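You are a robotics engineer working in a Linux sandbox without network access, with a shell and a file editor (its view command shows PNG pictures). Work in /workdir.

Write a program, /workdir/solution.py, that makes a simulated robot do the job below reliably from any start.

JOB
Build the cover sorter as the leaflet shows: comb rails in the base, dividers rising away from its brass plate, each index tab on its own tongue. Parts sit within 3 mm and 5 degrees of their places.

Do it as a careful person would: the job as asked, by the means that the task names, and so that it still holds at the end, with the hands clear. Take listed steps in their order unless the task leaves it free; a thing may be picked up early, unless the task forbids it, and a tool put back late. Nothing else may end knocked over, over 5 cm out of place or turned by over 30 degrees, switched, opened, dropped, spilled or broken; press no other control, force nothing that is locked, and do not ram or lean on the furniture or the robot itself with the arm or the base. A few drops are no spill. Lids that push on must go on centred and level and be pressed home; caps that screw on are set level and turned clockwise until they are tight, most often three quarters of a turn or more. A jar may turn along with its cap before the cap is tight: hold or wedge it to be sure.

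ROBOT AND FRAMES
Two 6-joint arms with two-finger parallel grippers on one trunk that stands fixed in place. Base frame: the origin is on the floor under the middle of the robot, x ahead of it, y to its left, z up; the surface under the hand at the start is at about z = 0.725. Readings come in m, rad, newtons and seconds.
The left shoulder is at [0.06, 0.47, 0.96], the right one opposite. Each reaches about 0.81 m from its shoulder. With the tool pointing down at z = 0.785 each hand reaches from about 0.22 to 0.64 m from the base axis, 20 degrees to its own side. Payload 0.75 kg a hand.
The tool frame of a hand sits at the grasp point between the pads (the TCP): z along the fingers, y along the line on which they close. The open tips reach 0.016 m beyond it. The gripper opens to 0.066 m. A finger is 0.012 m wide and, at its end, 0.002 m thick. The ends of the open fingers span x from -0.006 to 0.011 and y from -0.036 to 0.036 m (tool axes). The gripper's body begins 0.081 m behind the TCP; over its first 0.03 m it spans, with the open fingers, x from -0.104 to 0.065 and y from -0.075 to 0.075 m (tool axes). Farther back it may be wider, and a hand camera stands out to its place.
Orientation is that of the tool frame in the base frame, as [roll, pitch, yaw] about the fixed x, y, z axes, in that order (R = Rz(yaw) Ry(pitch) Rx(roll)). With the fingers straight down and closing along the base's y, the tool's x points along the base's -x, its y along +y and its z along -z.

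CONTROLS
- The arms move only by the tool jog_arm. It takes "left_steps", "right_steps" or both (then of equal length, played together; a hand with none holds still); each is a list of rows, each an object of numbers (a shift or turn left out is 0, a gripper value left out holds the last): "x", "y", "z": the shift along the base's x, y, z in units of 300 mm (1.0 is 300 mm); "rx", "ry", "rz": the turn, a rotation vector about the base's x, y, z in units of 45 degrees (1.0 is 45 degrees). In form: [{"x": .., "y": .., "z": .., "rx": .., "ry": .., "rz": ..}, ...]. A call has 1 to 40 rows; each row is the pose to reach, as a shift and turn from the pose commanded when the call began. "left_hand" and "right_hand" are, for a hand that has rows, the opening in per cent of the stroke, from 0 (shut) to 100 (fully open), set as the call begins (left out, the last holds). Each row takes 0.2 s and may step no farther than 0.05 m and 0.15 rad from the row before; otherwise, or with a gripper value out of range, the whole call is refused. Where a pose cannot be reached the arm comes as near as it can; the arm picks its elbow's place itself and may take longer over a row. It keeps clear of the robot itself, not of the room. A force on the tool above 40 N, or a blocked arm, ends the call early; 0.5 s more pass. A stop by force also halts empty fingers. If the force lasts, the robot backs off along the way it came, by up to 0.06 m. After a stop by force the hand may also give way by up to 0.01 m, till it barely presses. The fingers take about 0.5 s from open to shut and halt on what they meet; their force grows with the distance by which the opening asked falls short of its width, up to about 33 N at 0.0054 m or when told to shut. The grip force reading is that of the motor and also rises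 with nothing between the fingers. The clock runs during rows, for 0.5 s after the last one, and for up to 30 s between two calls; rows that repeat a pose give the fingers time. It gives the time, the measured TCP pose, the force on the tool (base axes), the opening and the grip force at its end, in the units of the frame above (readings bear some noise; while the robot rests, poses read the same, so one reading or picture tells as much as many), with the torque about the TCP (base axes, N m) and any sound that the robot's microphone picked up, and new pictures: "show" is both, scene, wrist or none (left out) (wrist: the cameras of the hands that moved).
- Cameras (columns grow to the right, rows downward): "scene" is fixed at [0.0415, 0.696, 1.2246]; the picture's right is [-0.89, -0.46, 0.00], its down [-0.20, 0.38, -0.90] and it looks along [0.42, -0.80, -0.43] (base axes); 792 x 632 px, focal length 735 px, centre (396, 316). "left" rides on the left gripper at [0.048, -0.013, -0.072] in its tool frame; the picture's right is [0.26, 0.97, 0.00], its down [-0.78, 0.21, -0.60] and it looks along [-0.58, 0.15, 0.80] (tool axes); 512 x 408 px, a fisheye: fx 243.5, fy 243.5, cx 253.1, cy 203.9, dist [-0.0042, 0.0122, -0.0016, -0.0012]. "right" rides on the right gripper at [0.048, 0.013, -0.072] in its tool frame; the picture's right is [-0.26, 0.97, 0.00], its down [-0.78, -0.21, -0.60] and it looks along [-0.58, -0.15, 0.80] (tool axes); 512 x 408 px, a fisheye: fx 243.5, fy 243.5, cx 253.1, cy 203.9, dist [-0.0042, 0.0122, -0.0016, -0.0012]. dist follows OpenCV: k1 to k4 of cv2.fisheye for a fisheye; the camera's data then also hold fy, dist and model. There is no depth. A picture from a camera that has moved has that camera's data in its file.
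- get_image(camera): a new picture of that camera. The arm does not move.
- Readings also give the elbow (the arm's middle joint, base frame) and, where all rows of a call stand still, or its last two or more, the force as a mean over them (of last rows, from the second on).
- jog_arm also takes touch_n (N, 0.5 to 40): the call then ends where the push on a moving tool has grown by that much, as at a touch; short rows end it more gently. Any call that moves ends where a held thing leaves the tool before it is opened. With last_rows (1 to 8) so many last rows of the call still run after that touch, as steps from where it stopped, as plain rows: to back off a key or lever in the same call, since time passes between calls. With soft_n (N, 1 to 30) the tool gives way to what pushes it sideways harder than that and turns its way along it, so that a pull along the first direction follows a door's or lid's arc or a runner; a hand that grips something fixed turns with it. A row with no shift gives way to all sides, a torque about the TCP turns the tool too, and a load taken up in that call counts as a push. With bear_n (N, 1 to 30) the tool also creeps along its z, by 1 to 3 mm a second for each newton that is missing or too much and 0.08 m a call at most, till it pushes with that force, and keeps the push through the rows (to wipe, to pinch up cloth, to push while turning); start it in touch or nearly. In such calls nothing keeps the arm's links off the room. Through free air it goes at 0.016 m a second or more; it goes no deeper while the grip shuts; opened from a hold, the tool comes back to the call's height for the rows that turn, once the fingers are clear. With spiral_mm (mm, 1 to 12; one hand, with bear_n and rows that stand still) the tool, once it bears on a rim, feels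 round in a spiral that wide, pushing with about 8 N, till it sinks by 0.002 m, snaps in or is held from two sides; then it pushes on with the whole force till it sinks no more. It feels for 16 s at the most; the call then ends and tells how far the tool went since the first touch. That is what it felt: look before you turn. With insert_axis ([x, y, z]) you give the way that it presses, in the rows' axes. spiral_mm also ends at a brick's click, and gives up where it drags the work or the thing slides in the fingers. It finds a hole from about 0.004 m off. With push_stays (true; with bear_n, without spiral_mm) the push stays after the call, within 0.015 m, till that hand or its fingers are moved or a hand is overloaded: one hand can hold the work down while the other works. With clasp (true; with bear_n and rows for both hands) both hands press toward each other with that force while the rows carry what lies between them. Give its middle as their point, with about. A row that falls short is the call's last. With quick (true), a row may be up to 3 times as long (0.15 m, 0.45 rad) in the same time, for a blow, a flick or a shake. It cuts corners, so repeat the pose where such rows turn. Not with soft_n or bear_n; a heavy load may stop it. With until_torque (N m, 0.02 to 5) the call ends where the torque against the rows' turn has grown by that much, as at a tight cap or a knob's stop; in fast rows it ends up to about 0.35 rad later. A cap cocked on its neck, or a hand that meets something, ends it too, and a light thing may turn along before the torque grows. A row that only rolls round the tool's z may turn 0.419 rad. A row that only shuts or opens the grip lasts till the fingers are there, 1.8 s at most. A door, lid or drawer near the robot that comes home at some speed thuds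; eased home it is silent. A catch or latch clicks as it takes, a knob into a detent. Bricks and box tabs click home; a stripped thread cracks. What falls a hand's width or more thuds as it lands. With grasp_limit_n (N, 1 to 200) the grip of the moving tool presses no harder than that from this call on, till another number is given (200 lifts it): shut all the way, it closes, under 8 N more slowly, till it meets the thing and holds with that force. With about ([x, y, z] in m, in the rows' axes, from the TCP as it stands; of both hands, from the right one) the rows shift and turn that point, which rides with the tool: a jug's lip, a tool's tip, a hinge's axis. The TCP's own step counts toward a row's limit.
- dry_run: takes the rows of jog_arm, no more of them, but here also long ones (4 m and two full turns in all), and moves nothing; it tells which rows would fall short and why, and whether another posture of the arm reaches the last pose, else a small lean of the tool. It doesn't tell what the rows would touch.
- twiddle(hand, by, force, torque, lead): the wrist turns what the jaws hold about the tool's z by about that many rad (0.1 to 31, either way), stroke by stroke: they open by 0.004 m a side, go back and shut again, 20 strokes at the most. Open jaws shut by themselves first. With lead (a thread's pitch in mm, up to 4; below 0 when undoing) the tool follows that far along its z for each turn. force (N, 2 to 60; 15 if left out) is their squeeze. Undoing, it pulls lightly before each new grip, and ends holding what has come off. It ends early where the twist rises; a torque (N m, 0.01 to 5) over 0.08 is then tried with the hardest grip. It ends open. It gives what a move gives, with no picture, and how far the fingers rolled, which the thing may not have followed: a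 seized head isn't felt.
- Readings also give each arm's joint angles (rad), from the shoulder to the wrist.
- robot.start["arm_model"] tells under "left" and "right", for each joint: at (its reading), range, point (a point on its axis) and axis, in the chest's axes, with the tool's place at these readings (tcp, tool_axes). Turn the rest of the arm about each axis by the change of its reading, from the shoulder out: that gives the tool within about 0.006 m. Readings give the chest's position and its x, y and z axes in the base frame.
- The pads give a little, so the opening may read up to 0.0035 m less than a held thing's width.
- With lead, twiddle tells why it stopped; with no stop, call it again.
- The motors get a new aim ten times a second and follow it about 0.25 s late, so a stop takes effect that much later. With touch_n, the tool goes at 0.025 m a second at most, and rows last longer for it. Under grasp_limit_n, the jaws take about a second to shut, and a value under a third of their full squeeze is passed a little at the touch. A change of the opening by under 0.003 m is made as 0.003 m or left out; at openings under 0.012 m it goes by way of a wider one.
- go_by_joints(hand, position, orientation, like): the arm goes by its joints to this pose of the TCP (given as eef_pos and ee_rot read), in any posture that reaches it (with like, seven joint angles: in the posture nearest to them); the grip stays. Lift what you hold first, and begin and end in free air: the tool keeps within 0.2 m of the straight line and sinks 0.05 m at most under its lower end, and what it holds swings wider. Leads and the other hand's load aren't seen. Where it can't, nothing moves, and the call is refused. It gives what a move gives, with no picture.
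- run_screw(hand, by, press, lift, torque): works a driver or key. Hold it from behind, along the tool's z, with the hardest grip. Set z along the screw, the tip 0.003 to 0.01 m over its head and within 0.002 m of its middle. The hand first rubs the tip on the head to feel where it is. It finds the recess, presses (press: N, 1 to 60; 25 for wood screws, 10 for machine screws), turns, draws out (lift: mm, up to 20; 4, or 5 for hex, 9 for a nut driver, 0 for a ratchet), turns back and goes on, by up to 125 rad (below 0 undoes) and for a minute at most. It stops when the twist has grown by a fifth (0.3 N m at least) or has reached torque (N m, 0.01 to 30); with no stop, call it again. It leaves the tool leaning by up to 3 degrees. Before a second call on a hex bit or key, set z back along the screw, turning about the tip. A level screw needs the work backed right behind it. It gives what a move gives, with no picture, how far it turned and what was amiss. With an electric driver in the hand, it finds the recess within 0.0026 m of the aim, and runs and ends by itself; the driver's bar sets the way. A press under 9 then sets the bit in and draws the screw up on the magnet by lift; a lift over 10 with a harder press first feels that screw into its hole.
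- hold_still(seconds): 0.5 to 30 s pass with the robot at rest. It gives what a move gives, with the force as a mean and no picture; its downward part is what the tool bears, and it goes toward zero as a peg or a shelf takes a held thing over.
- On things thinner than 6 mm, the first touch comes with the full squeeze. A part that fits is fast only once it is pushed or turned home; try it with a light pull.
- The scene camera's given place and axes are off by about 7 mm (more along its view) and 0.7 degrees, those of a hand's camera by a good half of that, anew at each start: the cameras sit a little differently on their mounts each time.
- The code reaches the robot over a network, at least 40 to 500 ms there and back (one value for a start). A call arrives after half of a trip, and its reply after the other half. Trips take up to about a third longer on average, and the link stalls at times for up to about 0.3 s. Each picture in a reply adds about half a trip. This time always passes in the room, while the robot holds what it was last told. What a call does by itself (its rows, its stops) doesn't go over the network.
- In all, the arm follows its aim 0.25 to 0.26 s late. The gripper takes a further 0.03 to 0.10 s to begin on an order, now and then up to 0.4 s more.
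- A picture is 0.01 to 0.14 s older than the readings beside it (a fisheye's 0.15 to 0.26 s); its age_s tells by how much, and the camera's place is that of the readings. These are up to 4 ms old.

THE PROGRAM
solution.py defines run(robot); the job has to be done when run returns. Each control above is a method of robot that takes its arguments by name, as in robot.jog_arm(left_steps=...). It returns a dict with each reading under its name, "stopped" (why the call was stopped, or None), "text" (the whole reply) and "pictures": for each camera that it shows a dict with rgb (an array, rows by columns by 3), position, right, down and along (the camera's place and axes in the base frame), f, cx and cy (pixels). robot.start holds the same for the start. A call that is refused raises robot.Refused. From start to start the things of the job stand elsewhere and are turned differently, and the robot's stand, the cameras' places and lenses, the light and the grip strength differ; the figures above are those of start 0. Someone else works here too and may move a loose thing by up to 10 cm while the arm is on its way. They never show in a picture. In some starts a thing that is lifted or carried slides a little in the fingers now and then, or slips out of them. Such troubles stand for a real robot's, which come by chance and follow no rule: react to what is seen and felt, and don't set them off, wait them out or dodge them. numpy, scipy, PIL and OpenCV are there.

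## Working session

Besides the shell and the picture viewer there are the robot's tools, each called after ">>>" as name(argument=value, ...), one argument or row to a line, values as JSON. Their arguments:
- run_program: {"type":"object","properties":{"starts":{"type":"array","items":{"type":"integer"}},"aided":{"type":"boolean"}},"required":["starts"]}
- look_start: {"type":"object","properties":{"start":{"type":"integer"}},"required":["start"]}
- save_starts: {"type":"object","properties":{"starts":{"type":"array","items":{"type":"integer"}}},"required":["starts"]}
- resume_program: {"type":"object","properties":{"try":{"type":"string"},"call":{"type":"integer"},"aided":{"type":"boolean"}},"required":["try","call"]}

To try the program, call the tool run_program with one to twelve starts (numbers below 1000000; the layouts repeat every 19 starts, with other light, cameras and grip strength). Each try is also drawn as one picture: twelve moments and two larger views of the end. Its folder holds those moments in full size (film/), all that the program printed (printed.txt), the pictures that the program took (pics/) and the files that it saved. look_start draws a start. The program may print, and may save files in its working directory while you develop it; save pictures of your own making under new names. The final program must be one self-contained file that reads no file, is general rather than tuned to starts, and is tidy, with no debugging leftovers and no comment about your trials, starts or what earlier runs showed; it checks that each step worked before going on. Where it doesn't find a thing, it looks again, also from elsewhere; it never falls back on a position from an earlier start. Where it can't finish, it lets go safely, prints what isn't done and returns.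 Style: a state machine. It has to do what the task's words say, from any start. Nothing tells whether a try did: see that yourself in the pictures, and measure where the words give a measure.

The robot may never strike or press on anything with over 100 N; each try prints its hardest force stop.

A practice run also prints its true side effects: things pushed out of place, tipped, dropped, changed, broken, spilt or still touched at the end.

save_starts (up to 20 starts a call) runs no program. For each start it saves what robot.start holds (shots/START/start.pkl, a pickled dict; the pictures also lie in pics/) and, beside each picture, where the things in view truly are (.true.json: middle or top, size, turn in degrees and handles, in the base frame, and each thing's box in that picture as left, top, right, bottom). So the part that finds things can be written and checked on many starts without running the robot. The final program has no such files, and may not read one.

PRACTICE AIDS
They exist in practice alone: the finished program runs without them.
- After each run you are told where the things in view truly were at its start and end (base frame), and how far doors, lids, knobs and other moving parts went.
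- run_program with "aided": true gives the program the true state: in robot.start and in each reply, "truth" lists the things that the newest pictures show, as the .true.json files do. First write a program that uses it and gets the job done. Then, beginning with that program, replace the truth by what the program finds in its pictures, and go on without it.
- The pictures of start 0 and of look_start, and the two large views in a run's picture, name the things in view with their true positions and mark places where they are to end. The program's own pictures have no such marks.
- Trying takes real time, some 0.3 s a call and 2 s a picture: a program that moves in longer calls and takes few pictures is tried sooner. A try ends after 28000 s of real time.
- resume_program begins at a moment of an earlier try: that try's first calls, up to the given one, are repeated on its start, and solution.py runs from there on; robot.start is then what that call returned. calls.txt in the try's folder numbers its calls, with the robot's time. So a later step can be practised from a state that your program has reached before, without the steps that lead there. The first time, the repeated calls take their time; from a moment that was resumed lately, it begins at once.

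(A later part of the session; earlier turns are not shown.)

```bash
cd /workdir && cat src/k_seating.py src/l_builder.py; cat build.sh; cat dev/trace.py
```

```text
# --------------------------------------------------------------------------------------
# Seating: a held part is lined up by eye, lowered, and lifted and tried again where it catches
# --------------------------------------------------------------------------------------
HOME = 0.002


class Seating:
    """The lead foot is the one on the camera's side; offsets and heights are that foot's, from its goal."""

    def __init__(self, station, part, move):
        self.station, self.world, self.part, self.move, self.hand = station, station.world, part, move, move.hand
        self.side = np.sign(inverse(part.body.local)[0, 0]) or 1.0
        self.foot = pose(EX * self.side * part.span / 2)

    def offset(self):
        """The lead foot's offset along and across the part, its height, and the other foot's."""
        seen = inverse(self.move.goal()) @ self.part.body.pose()
        lead, trail = transform(seen, np.outer((1, -1), self.foot[:3, 3]))
        return np.r_[(lead - self.foot[:3, 3]) * (self.side, 1, 1), trail[2]]

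    def wanted(self, along, across, height, trailing=None):
        tilt = 0 if trailing is None else self.side * (trailing - height) / self.part.span
        return self.move.goal() @ self.foot @ pose((along * self.side, across, height), rotation(EY * tilt)) @ inverse(self.foot)

    def bring(self, place, step=0.004, **options):
        self.station.guide(self.hand, place @ inverse(self.part.body.local), step, **options)

    def look(self):
        """The part may have slid in the fingers, and what it goes into may have been nudged."""
        needed, doubts, place = {self.part.body: IN_HAND}, {}, self.move.place
        if place.parent is not None:
            needed[place.parent.root()] = NUDGED
            self.world.loosen(place.parent.root(), on_table(0.0002, 0.0007))
            for body in [place.parent] * (place.parent.parent is not None) + [body for body, _ in place.supports]:
                self.world.loosen(body, (0.0001, 0.0001, 0, 0.004, 0, 0))
                doubts[body] = LEANING
        self.station.look(self.hand, needed, doubts)

    def line_up(self, along, across, height, trailing=None, within=0.0005, rounds=5):
        """Correct by the readings until the lead foot is where it is wanted."""
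        for _ in range(rounds):
            place = self.wanted(along, across, height, trailing)
            off = inverse(place @ self.foot) @ self.part.body.pose() @ self.foot
            if np.abs(off[:2, 3]).max() < within and abs(off[2, 3]) < 0.002 and abs(yaw_of(off)) * self.part.span < 3 * within:
                return
            self.bring(place)

    def lower(self, along, across, height, trailing=None, stride=0.004):
        """Go down in strides for as long as the part follows."""
        level = self.offset()[2]
        rise = 0 if trailing is None else trailing - height
        while level > height + 1e-4:
            level = max(height, level - stride)
            self.bring(self.wanted(along, across, level, level + rise if rise else None), 0.002, steady=True)
            if self.offset()[2] > level + 0.0035:
                return False
        return True

    @staticmethod
    def dither(attempt):
        """Offsets along and across that try the aim first, and then wind outward round it."""
        return 0.0009 * np.sqrt(max(attempt - 1, 0)) * np.array((1.3 * np.sin(2.4 * attempt), np.cos(2.4 * attempt)))

    def seat_rail(self):
        """One corner goes into the groove first, and is pushed to the groove's end; then the rail is levelled."""
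        gate, rise = GROOVE_DEPTH, 0.009
        self.line_up(-0.003, 0, gate + 0.008, gate + 0.008 + rise, 0.001)
        for attempt in range(12):
            across = self.dither(attempt)[1]
            self.look()
            self.line_up(-0.003, across, gate + 0.002, gate + 0.002 + rise)
            self.lower(-0.003, across, 0.002, 0.002 + rise)
            self.look()
            if self.offset()[2] < gate - 0.003:
                for along in (0.0005, 0.002):
                    self.bring(self.wanted(along, 0, 0.001, 0.001 + rise), 0.001, steady=True)
                for trailing in (0.006, 0.002, -0.002, -0.002):
                    self.bring(self.wanted(0.001, 0, min(trailing, -0.001), trailing), 0.002, steady=True)
                self.look()
                if self.offset()[2:].max() < HOME:
                    return
            self.bring(self.wanted(-0.002, 0, gate + 0.005, gate + 0.005 + rise))
        raise Trouble("the rail does not go into its groove")

    def seat_plainly(self, gates):
        """Level through each gate in turn; what sticks beyond the last one is eased up and lowered again."""
        self.line_up(0, 0, gates[0] + 0.008, None, 0.001)
        attempts = dict.fromkeys(gates + (0.0,), 0)
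        while max(attempts.values()) < 14:
            self.look()
            height = self.offset()[2:].max()
            gate = max(gate for gate in attempts if not gate or height > gate - 0.003)
            if height < HOME or not gate and attempts[gate] > 2:
                return
            along, across = self.dither(attempts[gate])
            attempts[gate] += 1
            if gate:
                self.line_up(along, across, 0.003 + (np.clip(height, gate, gate + 0.008) if attempts[gate] > 1 else gate))
            else:
                self.line_up(0, 0, height + 0.002, rounds=2)
            if not gate or self.lower(along, across, gate - 0.007):
                self.lower(0, 0, max([other + 0.004 for other in gates if other < gate], default=-0.002))
            if self.offset()[2:].max() > HOME:
                self.hand.drive.relax()
        raise Trouble(f"the {self.part.body.name} does not go in")

    def set_down(self):
        self.look()
        self.line_up(0, 0, 0.005, None, 0.002)
        self.lower(0, 0, -0.003, None, 0.003)


# --------------------------------------------------------------------------------------
# The job, as a state machine
# --------------------------------------------------------------------------------------
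TROUBLES_PER_PART = 8


class State(Enum):
    SURVEY = auto()
    CHOOSE = auto()
    APPROACH = auto()
    GRASP = auto()
    DRAW = auto()
    LIFT = auto()
    CARRY = auto()
    SEAT = auto()
    RELEASE = auto()
    INSPECT = auto()
    RECOVER = auto()
    GIVE_UP = auto()
    FINISH = auto()
    DONE = auto()


class Builder:
    """Each state is a method that returns the next state; one that meets trouble leads to RECOVER."""

    def __init__(self, robot):
        self.station = Station(robot)
        self.world, self.planner = self.station.world, self.station.planner
        self.kit = Kit(self.world)
        self.scout = Scout(self.station, self.kit)
        self.part = self.move = self.source = self.site = self.trouble = None
        self.troubles = Counter()
        self.front_known = False
        self.draws_left = 4

    def run(self):
        state = State.SURVEY
        while state is not State.DONE:
            try:
                state = getattr(self, state.name.lower())()
            except (Trouble, self.station.robot.Refused) as trouble:
                print(f"{state.name.lower()}: {trouble}")
                self.trouble = trouble
                self.troubles[self.part] += 1
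                if state in (State.GIVE_UP, State.FINISH):
                    state = State.FINISH if state is State.GIVE_UP else State.DONE
                else:
                    state = State.RECOVER if self.troubles[self.part] < TROUBLES_PER_PART else State.GIVE_UP
        for part in self.kit.in_order():
            if not self.kit.sits(part):
                print(f"not done: the {part.body.name} is not in its place")

    def holding(self):
        return self.move is not None and self.part.body.parent is self.move.hand is not None

    def survey(self):
        """Find the kit, or check that it is still where it was; with a part in the hand, only the base."""
        kit, scout, station = self.kit, self.scout, self.station
        scout.survey()
        if not scout.find_base():
            raise Trouble("the base is not found")
        if self.holding():
            return State.CARRY
        for rack in (kit.rail_rack, kit.divider_rack):
            scout.find_rack(rack)
            scout.review([rack])
        if self.part in kit.in_order() and self.part.place is None:
            any(scout.find_in(self.part, place) for place in (self.source, self.move.place) if place.parent is not None)
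        sought = [tab for tab in kit.tabs if tab.place is None or tab.place.parent is None]
        sought = [tab for tab in sought if not scout.find_tab(tab)]
        scout.review(self.world.solids())
        sought = [tab for tab in sought if not scout.find_tab(tab)]
        self.map_table()
        if [scout.find_tab(tab, closer=True) for tab in sought]:
            self.map_table()
        missing = [part.body.name for part in kit.in_order() if part.body not in self.world.solids()]
        if missing:
            raise Trouble("not found: " + ", ".join(missing))
        station.study([station.shoot_scene()], [], {station.scene: None}, least=0.4)
        self.front_known = self.front_known or scout.find_front()
        if not self.front_known:
            raise Trouble("the brass plate is not found")
        return State.CHOOSE

    def map_table(self):
        self.planner.tabletop = Tabletop([shot.placed() for shot in self.scout.shots], self.world.solids())

    def choose(self):
        kit, planner = self.kit, self.planner
        if self.draws_left:
            self.site = choose_site(kit, planner)
            for tab in kit.tabs:
                if tab_in_the_way(kit, planner, tab, self.site):
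                    self.part, self.move = tab, move_aside(kit, planner, tab, self.site)
                    if self.move.hand is not None:
                        return State.APPROACH
            if not np.allclose(self.site, kit.base.pose(), atol=0.004):
                self.draws_left -= 1
                targets = Place(None, self.site, -HOVER, either_way=False).targets(0)
                self.part = kit.board
                self.move = planner.move_from(kit.board, kit.base.pose(), -HOVER, targets, planner.obstacles([kit.base]))
                if self.move.hand is not None:
                    return State.APPROACH
            self.draws_left = 0
        self.part = next((part for part in kit.in_order() if not kit.sits(part)), None)
        if self.part is None:
            return State.INSPECT
        spots = planner.spots(planner.obstacles([self.part.body])) if self.part.colour else []
        self.move = planner.next_move(self.part, [self.part.home], kit.free_seats(self.part), spots)
        if self.move.hand is None:
            raise Trouble(f"no hand can move the {self.part.body.name}")
        return State.APPROACH

    def approach(self):
        station, hand, body, grips = self.station, self.move.hand, self.part.body, self.part.grips
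        take, needed = grips.takes[self.move.grip], {body: IN_SEAT, body.root(): on_table(0.004, 0.03)}
        self.source = self.part.place
        station.make_way_for(hand)
        station.travel(hand, body.pose() @ take @ pose(-EZ * STAND_OFF), opening=grips.openings[self.move.grip])
        station.look(hand, needed)
        near = pose(-EZ * (0.01 if self.part is self.kit.board else 0.025))
        station.guide(hand, body.pose() @ take @ near)
        station.look(hand, needed)
        for _ in range(3):
            if abs((inverse(hand.pose()) @ body.pose() @ take)[1, 3]) > 0.0008:
                station.guide(hand, body.pose() @ take @ near)
        station.guide(hand, body.pose() @ take, 0.005)
        for _ in range(2):
            if np.linalg.norm((inverse(hand.pose()) @ body.pose() @ take)[:3, 3]) > 0.002:
                station.guide(hand, body.pose() @ take, steady=True)
        return State.GRASP

    def grasp(self):
        hand, body, grips = self.move.hand, self.part.body, self.part.grips
        hand.drive.relax(opening=0.0, hold=3)
        if not -0.0036 < hand.arm.opening - grips.widths[self.move.grip] < 0.002:
            raise Trouble(f"the {body.name} is not between the fingers")
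        if self.part is self.kit.board:
            return State.DRAW
        self.world.attach(body, hand)
        self.world.loosen(body, (0.0007, 0.003, 0.0003, 0.03, 0.005, 0.3 if self.part.colour else 0.02))
        for _ in range(2):
            self.world.impose(hand, body, grips.tools[self.move.grip], (1, 0.0003, 1, 0.005, 1, 0.005))
        return State.LIFT

    def draw(self):
        station, hand, base = self.station, self.move.hand, self.kit.base
        grip = inverse(base.pose()) @ hand.pose()
        for number, place in enumerate(between(base.pose(), self.site, 0.008, 0.03) + [self.site] * 2):
            station.guide(hand, place @ grip, 0.003, steady=True)
            if number % 3 == 2:
                self.track_base(grip)
        hand.drive.relax()
        self.track_base(grip)
        hand.drive.relax(opening=self.part.grips.openings[self.move.grip], hold=3)
        station.guide(hand, hand.pose() @ pose(-EZ * STAND_OFF))
        self.world.loosen(base, NUDGED)
        station.look(hand, {base: NUDGED})
        return State.CHOOSE

    def track_base(self, grip):
        hand, base = self.move.hand, self.kit.base
        yaw = yaw_of(base.pose())
        middle = hand.pose()[:3, 3] - rotation(EZ * yaw) @ grip[:3, 3]
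        self.world.put(base, upright(*middle[:2], TABLE_Z, yaw), None, (0.004, 0.006, 0.001, 0.01, 0.01, 0.05))
        self.station.look(hand, {base: NUDGED})

    def lift(self):
        hand = self.move.hand
        self.station.guide(hand, pose(EZ * (self.part.place.depth + HOVER)) @ hand.pose(), 0.005)
        self.part.place = None
        self.station.look(hand, {self.part.body: IN_HAND})
        return State.CARRY

    def carry(self):
        above = pose(EZ * (self.move.place.depth + HOVER)) @ self.move.goal()
        self.station.travel(self.move.hand, above @ inverse(self.part.body.local))
        Seating(self.station, self.part, self.move).look()
        return State.SEAT

    def seat(self):
        seating, depth = Seating(self.station, self.part, self.move), self.move.place.depth
        if not depth:
            seating.set_down()
        elif self.part in self.kit.rails:
            seating.seat_rail()
        else:
            seating.seat_plainly((depth,) if self.part.colour else (depth, depth / 2))
        return State.RELEASE

    def release(self):
        hand, part, place = self.move.hand, self.part, self.move.place
        hand.drive.relax()
        seated = part.body.pose()
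        hand.drive.relax(opening=part.grips.widths[self.move.grip] + LEAVING_GAP, hold=3)
        if place.parent is None:
            self.kit.rest(part, Place(None, upright(*seated[:2, 3], TABLE_Z, yaw_of(seated))), on_table(0.002, 0.1))
        else:
            self.kit.rest(part, place, part.play, self.move.turn)
        self.station.guide(hand, hand.pose() @ pose(-EZ * STAND_OFF), 0.006)
        self.station.look(hand, {part.body: IN_SEAT if place.parent else on_table(0.003, 0.1)})
        if place is part.home and not self.kit.sits(part):
            raise Trouble(f"the {part.body.name} does not sit right")
        return State.CHOOSE

    def inspect(self):
        """Look at the sorter from both sides."""
        station, base = self.station, self.kit.base
        for hand in station.hands:
            _, tool = self.planner.viewpoint([hand], transform(base.pose(), EZ * 0.16), np.array((-0.3, hand.arm.side, 1.5)), 0.18)
            if tool is not None:
                station.make_way_for(hand)
                station.travel(hand, tool)
                station.look(hand, {base: NUDGED})
        return State.FINISH if all(self.kit.sits(part) for part in self.kit.in_order()) else State.CHOOSE

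    def recover(self):
        """Get the hand clear, with its part if it still has it, and look round."""
        hand, lost = self.move and self.move.hand, getattr(self.trouble, "lost", None)
        if self.holding() and hand.arm.opening < 0.002:
            self.world.attach(self.part.body, None)
            self.part.place, self.part.body.present = None, False
        if hand is not None and hand.pose()[2, 3] < TABLE_Z + 0.25:
            if self.holding():
                hand.drive.back_off(EZ * (max(self.source.depth, self.move.place.depth) + HOVER))
            else:
                hand.drive.back_off(np.zeros(3), opening=hand.arm.opening + LEAVING_GAP, hold=3)
                hand.drive.back_off(-STAND_OFF * hand.pose()[:3, 2])
        if lost is not None and lost.root().parent is None:
            lost.root().present = False
        return State.SURVEY

    def give_up(self):
        """A part that is still in the hand is set down where it came from."""
        if self.holding():
            self.move = Move(0.0, self.move.hand, self.move.grip, self.source, EITHER_WAY[0])
            self.move.turn = min(EITHER_WAY, key=lambda turn: -self.move.hand.arm.leeway(self.move.hand.joints_for(
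                self.source.pose() @ turn @ inverse(self.part.body.local))))
            self.carry()
            self.seat()
            self.release()
        return State.FINISH

    def finish(self):
        for hand in self.station.hands:
            self.station.park(hand)
        return State.DONE


def run(robot):
    Builder(robot).run()
#!/bin/bash
# usage: build.sh [experiment files...]  (with logging wrapper) | build.sh final
cd /workdir
if [ "$1" = final ]; then cat src/*.py > solution.py; else cat src/*.py "$@" dev/logwrap.py > solution.py; fi
python -c "compile(open('solution.py').read(),'solution.py','exec')"


# ---- dev tracing ----
TR=[]; STOP_AFTER=globals().get('STOP_AFTER'); EV=[]
def _note(st,*a): TR.append('%d %.0f '%(len(getattr(st.robot,'log',[]))-1,st.reply.get('clock',0))+' '.join(str(x) for x in a))
def _mm(v): return '['+' '.join('%.1f'%(1000*x) for x in v)+']'
def _truth_err(st,body,ref):
    """estimate minus truth of a body's centre relative to a reference body, in the body's axes"""
    T=st.reply.get('truth')
    if not T or ref is None: return ''
    def pick(b):
        c=transform(b.pose(),b.shape.bounds.mean(axis=0)); key='base' if b.name=='base' else b.name.split()[0] if 'tab' in b.name else 'divider' if 'divider' in b.name else 'rail'
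        C=[t for t in T if key in t['name'] and abs(t['size'][2]-np.ptp(b.shape.bounds[:,2]))<0.004+0.2*(key not in('divider',))]
        if not C: return None
        t=min(C,key=lambda t:np.linalg.norm(t['centre']-c)); return c-t['centre']
    a,b=pick(body),pick(ref)
    return '' if a is None or b is None else 'ERR'+_mm((a-b)@body.pose()[:3,:3])
def _wrap_state(name):
    f=getattr(Builder,name)
    def g(s):
        global _B; _B=s
        try: r=f(s)
        except Exception as e:
            _note(s.station,name.upper(),'TROUBLE',repr(e)); EV.append(TR[-1]); raise
        ex=''
        if name=='choose' and s.part is not None and s.move is not None and s.move.hand is not None:
            m=s.move; ex='%s %s grip %d cost %.1f home %s goal %s %.0f'%(s.part.body.name,m.hand.name,m.grip,m.cost,m.place is s.part.home,_mm(m.goal()[:3,3]),np.degrees(yaw_of(m.goal())))
        if name in('approach','grasp','lift','carry'):
            o=s.part.grips.tools[s.move.grip]; d=inverse(o)@inverse(s.part.body.pose())@s.move.hand.pose(); ex='tool off %s %s w %.1f'%(_mm(d[:3,3]),_mm(rotation_vector(d)),1000*s.move.hand.arm.opening)
        if name in('draw','survey'): ex='base %s %.1f'%(_mm(s.kit.base.pose()[:3,3]),np.degrees(yaw_of(s.kit.base.pose())))
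        if name=='release' and s.move.place.parent is not None:
            d=inverse(s.part.place.local)@s.part.body.local; ex='rest %s %s %s'%(_mm(d[:3,3]),_mm(rotation_vector(d)),_truth_err(s.station,s.part.body,s.kit.base))
        _note(s.station,name.upper(),'->',r.name,ex)
        if name=='choose' and STOP_AFTER and STOP_AFTER(s): return State.DONE
        return r
    setattr(Builder,name,g)
for _s in State:
    if hasattr(Builder,_s.name.lower()): _wrap_state(_s.name.lower())
_bring=Seating.bring
def _b(s,place,*a,**k):
    _bring(s,place,*a,**k); g=inverse(s.move.goal()); w=transform(g@place,s.foot[:3,3])-s.foot[:3,3]; d=inverse(place)@s.part.body.pose()
    _note(s.station,'   steady' if k.get('steady') else '   bring ',_mm(w*(s.side,1,1)),'got',_mm(s.offset()),'rot',_mm(rotation_vector(d)))
Seating.bring=_b
_slook=Seating.look
def _l(s,*a,**k):
    r=_slook(s,*a,**k); _note(s.station,'   look -> ',_mm(s.offset()),'yaw %.1f'%(1000*yaw_of(inverse(s.move.goal())@s.part.body.pose())),'sd',_mm(s.world.spread(s.part.body,s.move.place.parent)),_truth_err(s.station,s.part.body,_B.kit.base)); return r
Seating.look=_l
def _short(b): return b.name.replace('divider ','d').replace(' tab','').replace('comb ','').replace(' rack','R')
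_lf=World._likeliest_fit; _FITS=[]
def _lf2(s,views,piece,frame,spreads):
    r=_lf(s,views,piece,frame,spreads)
    if r[1] and frame.name!='fingers': _FITS.append('%s%s:'%(_short(frame),'!' if r[2].any() else '')+'+'.join('%s%d/%d'%('s'*(x.camera.parent is None),100*x.agreement.mean(),len(x.pixels)) for x in r[1]))
    return r
World._likeliest_fit=_lf2
_study=Station.study
def _st(s,shots,bodies,doubts=None,least=0.5):
    _FITS.clear(); r=_study(s,shots,bodies,doubts,least)
    if least==0.5 or shots[0].hand is None: _note(s,'      fit',' '.join(_FITS))
    return r
Station.study=_st
_tb_=Builder.track_base
def _t(s,*a):
    _tb_(s,*a); _note(s.station,'   base',_mm(s.kit.base.pose()[:3,3]),'%.1f'%np.degrees(yaw_of(s.kit.base.pose())),'hand',_mm(s.move.hand.pose()[:3,3]),'w %.1f'%(1000*s.move.hand.arm.opening))
Builder.track_base=_t
_run0=run
def run(robot):
    try: _run0(robot)
    finally: open('trace.txt','w').write('\n'.join(TR)+'\n')
```

```bash
cd /workdir && cat /tmp/r.py; echo ------; cat dev/t27.py; echo ------; cat dev/e11.py; echo -----; cat dev/ed.py; echo ----; cat dev/judge.py; ls runs; ls cases | head -70 | tr '\n' ' '; cat dev/logwrap.py; cat dev/rs.py; cat dev/replay.py
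```

```text
exec(open('/workdir/dev/t27.py').read())
for run in sys.argv[1:]:
    start,C=pickle.load(open(f'/workdir/cases/{run}.pkl','rb')); found={}
    for c in C:
        if 'tab' in c['name'] and not c['bad']: continue
        st,kit,sc,part,T=case(start,c); w=st.world; body=part.body; shape=body.shape; rnd=w.random
        if not T: continue
        for k,P in found.items(): w.put(w.frames[k],P,None,np.full(6,.001)); w.frames[k].present=True
        t0=time.time(); n=6000; known=w.solids(); colour=part.colour or ('cherry' if 'rail' in c['name'] else 'plywood')
        R=[Remainder(sh.placed(),known,colour) for sh in sc.shots]; t1=time.time()
        if part.colour: G=tumbled(shape,shape.bounds.mean(0),T[0]['centre']+rnd.normal(size=3)*.008,rnd.normal(size=(n,3))*.012,rnd.uniform(0,np.pi,n),rnd.integers(0,2,n)*np.pi/2,rnd.choice(LEVELS[:2],n,p=(.8,.2)))
        else: G=tumbled(shape,np.zeros(3),c['drop'][:3,3],rnd.standard_t(3,(n,3))*(.005,.018,0),yaw_of(c['drop'])+.05*rnd.standard_t(2,n),rnd.uniform(-2,2,n),rnd.choice(LEVELS[::2],n))
        P=likeliest_poses(shape,G,R,known,rnd); t2=time.time(); out=[]; body.present=True; snap=w.snapshot(); best=(0,None)
        for p in P:
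            f=sc._try_at(body,p,(.002,.002,.002,.03,.03,.03) if part.colour else (.002,.002,.002,.03,.015,.015)); q=body.pose(); m=transform(q,shape.bounds.mean(0)); t=min(T,key=lambda t:np.linalg.norm(t['centre']-m))
            out.append('%.2f e%.0f t%.0f/%d'%(f,1000*np.linalg.norm(t['centre']-m),np.degrees(np.arccos(q[2,2])),t['tilt'])); w.restore(snap); best=max(best,(f,q),key=lambda x:x[0])
        if best[0]>.6: found[c['part']]=best[1]
        print(run[-2:],c['name'],c['bad'],'%.1f %.1fs'%(t1-t0,t2-t1),' | '.join(out),flush=True)
------
exec(open('/workdir/dev/dv.py').read())
class Fake:
    def __init__(s,start): s.start=start
def pics(r):
    r=dict(r); r['pictures']={c:_Pic(p) for c,p in r['pictures'].items()}; return r
def case(start,c):
    st=Station(Fake(pics(start))); kit=Kit(st.world); sc=Scout(st,kit); w=st.world
    st.listen(c['replies'][-1])
    for f,p,pr in zip(w.frames,c['parents'],c['present']):
        if isinstance(f,Body): f.parent=None if p is None else w.frames[p]; f.present=pr
    w.restore(c['snap']); st.planner.tabletop=type('T',(),c['heights'])()
    part=[p for p in kit.in_order() if p.body is w.frames[c['part']]][0]
    for p in kit.in_order():
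        if not p.body.present: p.place=None
        elif p.colour: p.place=Place(None,p.body.pose())
    for r in c['replies']:
        r=pics(r); st.listen(r); hand=w.hands[[k for k in r['pictures'] if k!='scene'][0]]; hand.drive.in_step=True; hand.drive.send=lambda *a,**k:None
        sc.shots.append(st.shoot(hand)); st.study([sc.shots[-1]],st.nearby(sc.shots[-1]))
    key='rail' if 'rail' in c['name'] else c['name'].split()[0]
    T=[t for r in c['replies'] for t in r['truth'] if key in t['name'] and abs(t['size'][2]-np.ptp(part.body.shape.bounds[:,2]))<.003]
    return st,kit,sc,part,T
------

# drop experiment: open the fingers a few cm into the lift, then take close shots
_plan=[]; DROPS=[]
def _choose(s):
    kit=s.kit; rnd=s.world.random
    if not hasattr(s,'_todo'):
        rnd=np.random.default_rng(int(1e4*abs(kit.base.pose()[0,3])))
        T=list(rnd.permutation(6)); s._rnd=rnd
        s._todo=[(kit.tabs[k],j>=3) for j,k in enumerate(T)]+[(kit.rails[0],0),(kit.rails[1],1),(kit.dividers[6],0),(kit.dividers[5],0),(kit.dividers[1],1),(kit.dividers[4],1)]
    if not s._todo: return State.FINISH
    s.part,s._bad=s._todo.pop(0); s.troubles.clear()
    if s.part.place is None: return State.CHOOSE
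    s.move=s.planner.move_from(s.part,s.part.body.pose(),s.part.place.depth+.02,Place(None,s.part.body.pose(),.03,either_way=False).targets(0),s.planner.obstacles([s.part.body]))
    return State.APPROACH if s.move.hand is not None else State.CHOOSE
def _lift(s):
    st,hand,body=s.station,s.move.hand,s.part.body; h=s._rnd.uniform(.028,.05); start=body.pose()
    st.guide(hand,pose(EZ*h)@hand.pose(),.005)
    if s._bad:
        sg=s._rnd.choice((-1,1))
        off=pose((0,0,.026))@pose((0,0,0),rotation(EX*sg*.3))@pose((0,0,-.026)) if s.part.colour else pose((0,sg*.005,0))
        try: st.guide(hand,body.pose()@off@inverse(body.local),.005)
        except Trouble: pass
    drop=body.pose(); s.world.attach(body,None); s.part.place=None
    hand.drive.relax(opening=s.part.grips.widths[s.move.grip]+.006,hold=3)
    st.guide(hand,hand.pose()@pose(-EZ*STAND_OFF))
    body.present=False; calls=[]
    point=transform(start,body.shape.bounds.mean(axis=0))
    for a in s._rnd.uniform(0,6)+np.arange(3)*2.09:
        hh,tool=s.planner.viewpoint(st.hands,point,np.array((np.cos(a),np.sin(a),1.2)),.2 if s.part.colour else .26)
        if hh is not None:
            st.make_way_for(hh); st.travel(hh,tool,opening=FULL_OPENING); st.look(hh); calls.append(len(st.robot.log)-1)
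    key='rail' if 'rail' in body.name else body.name.split()[0]
    T=[t for t in st.reply.get('truth') or [] if key in t['name'] and abs(t['size'][2]-np.ptp(body.shape.bounds[:,2]))<.003]
    t=min(T,key=lambda t:np.linalg.norm(t['centre']-point)) if T else None
    DROPS.append((body.name,int(s._bad),round(h*1000),calls,drop,t and _mm((t['centre']-point)@start[:3,:3]),t and (t['yaw'],round(np.degrees(yaw_of(start))),t['tilt'],t['foot_top_z'])))
    open('drops.txt','w').write('\n'.join(str(d[:4]+d[5:]) for d in DROPS)+'\n')
    return State.CHOOSE
Builder.choose=_choose; Builder.lift=_lift; Builder.recover=lambda s:(s.move.hand.drive.back_off(EZ*.05,opening=.05),State.CHOOSE)[1]
Kit.in_order0=Kit.in_order; Kit.sits=lambda s,p:True
-----
def sub(p,a,b):
    p='/workdir/src/'+p if '/' not in p else p
    s=open(p).read(); assert s.count(a)>=1,(p,a); open(p,'w').write(s.replace(a,b))
def between_(p,a,b,new):
    p='/workdir/src/'+p if '/' not in p else p
    s=open(p).read(); i=s.index(a); j=s.index(b,i) if b else len(s); open(p,'w').write(s[:i]+new+s[j:])
----
# final truth (last sightings in an aided log) against the nominal places on the true base
exec(open('/workdir/dev/dv.py').read())
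def judge(things):
    base=[t for t in things if 'base' in t['name']][0]; out=[]; worst=0
    def nominal(B):
        N={('rail',s):(transform(B,(s*GROOVE_X,0,.036))) for s in(-1,1)}
        for k in range(7):
            H=DIVIDER_HEIGHTS[k]+(TONGUE_HEIGHT if k else 0); N['divider',k]=transform(B,(0,(k-3)*SLOT_PITCH,.02+H/2))
            if k: N[TAB_COLOURS[k],k]=transform(B,(TONGUE_X[k],(k-3)*SLOT_PITCH,.02+DIVIDER_HEIGHTS[k]+.013))
        return N
    best=None
    for dy in np.radians(np.linspace(-.6,.6,13)):
        B=upright(*base['centre'][:2],TABLE_Z,np.radians(base['yaw'])+dy); rows=[]
        for (key,k),p in nominal(B).items():
            C=[t for t in things if key in t['name']]
            if not C: rows.append((99,key,k,0)); continue
            t=min(C,key=lambda t:np.linalg.norm(t['centre']-p)); rows.append((1000*np.linalg.norm(t['centre']-p),key,k,t.get('tilt',0)))
        s=sum(min(r[0],5)**2 for r in rows)
        if best is None or s<best[0]: best=(s,rows)
    rows=best[1]
    return ('OK ' if max(r[0] for r in rows)<3 else 'BAD ')+' '.join('%s%d:%.1f/%d'%(r[1][:3],r[2],r[0],r[3]) for r in sorted(rows,reverse=True)[:3])+' maxtilt %d'%max(r[3] for r in rows)
if __name__=='__main__':
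  for run in sys.argv[1:]:
    L=load(run.split('/')[-1]); T={}
    for e in L[-12:]:
        for t in e[2].get('truth') or []:
            T[(t['name'],round(t['size'][2]*100),tuple(np.round(np.array(t['centre'])*50)) if 'rail' in t['name'] else 0)]=t
    print(run,judge(list(T.values())) if T else 'no truth'); del L
002_start1
003_start0
004_start0
005_start0
006_start0
007_start0
007_start5
008_start1
008_start10
008_start11
008_start13
008_start14
008_start16
008_start17
008_start18
008_start3
008_start5
008_start7
008_start9
009_start0
010_start0
011_start1
011_start4
011_start6
011_start7
012_start0
013_start1
013_start10
013_start11
013_start3
013_start4
013_start9
014_start19
014_start20
014_start21
014_start22
014_start24
014_start25
014_start26
014_start27
014_start28
014_start29
014_start31
014_start32
019_start21
019_start26
019_start34
019_start37
019_start44
019_start54
019_start59
019_start71
019_start72
019_start75
019_start85
019_start93
020_start21
020_start26
020_start29
020_start44
020_start65
020_start70
021_start33
021_start35
021_start36
021_start53
021_start56
021_start33.pkl 021_start35.pkl 021_start36.pkl 021_start53.pkl 021_start56.pkl 

import pickle as _pickle, time as _time, traceback as _tb, resource as _res
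class _Logged:
    def __init__(s, robot):
        s._r = robot; s.start = robot.start; s.Refused = robot.Refused; s.log = []; s._f = open('log.pkl', 'wb'); s._put(('start', {}, robot.start))
    def _put(s, e):
        s.log.append(None); r = dict(e[2])
        if r.get('pictures'): r['pictures'] = {c: dict(p, rgb=cv2.imencode('.png', np.ascontiguousarray(p['rgb']), [cv2.IMWRITE_PNG_COMPRESSION, 1])[1]) for c, p in r['pictures'].items()}
        _pickle.dump((e[0], e[1], r), s._f); s._f.flush()
    def __getattr__(s, name):
        f = getattr(s._r, name)
        def call(**k):
            try: r = f(**k)
            except s.Refused as e:
                s._put((name, k, {'refused': str(e)})); raise
            s._put((name, k, r)); return r
        return call
_real_run = run
def run(robot):
    w = _Logged(robot); t0 = _time.time()
    try: _real_run(w)
    except Exception: open('error.txt','w').write(_tb.format_exc()); print(_tb.format_exc()[-160:])
    finally: print('wall %.0f cpu %.0f MB %d' % (_time.time() - t0, _time.process_time(), _res.getrusage(0).ru_maxrss // 1024))
# offline: replay a run's log with current src and tracing; python dev/rs.py RUN [stop] > trace
import sys
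exec(open('/workdir/dev/dv.py').read()); exec(open('/workdir/dev/trace.py').read()); exec(open('/workdir/dev/replay.py').read())
t=time.time(); b,L=replay(sys.argv[1],int(sys.argv[2]) if len(sys.argv)>2 else None); print('\n'.join(TR)); print('cpu',time.time()-t)
# offline replay of a logged run with the current sources: exec after dv.py
class EndOfLog(Exception): pass
class Replay:
    class Refused(Exception): pass
    def __init__(s,L,stop=None): s.L=L; s.start=L[0][2]; s.log=[L[0]]; s.stop=stop or len(L)
    def __getattr__(s,name):
        def call(**k):
            if len(s.log)>=s.stop: raise EndOfLog()
            e=s.L[len(s.log)]
            if e[0]!=name or ('show' in e[1])!=('show' in k): raise EndOfLog('diverged at %d: %s vs %s'%(len(s.log),e[0],name))
            s.log.append(e)
            if 'refused' in e[2]: raise s.Refused(e[2]['refused'])
            return e[2]
        return call
def replay(run,stop=None):
    L=load(run); b=Builder(Replay(L,stop))
    try: b.run()
    except (EndOfLog,Trouble) as e: print('ended',repr(e),len(b.station.robot.log)-1)
    return b,L
```

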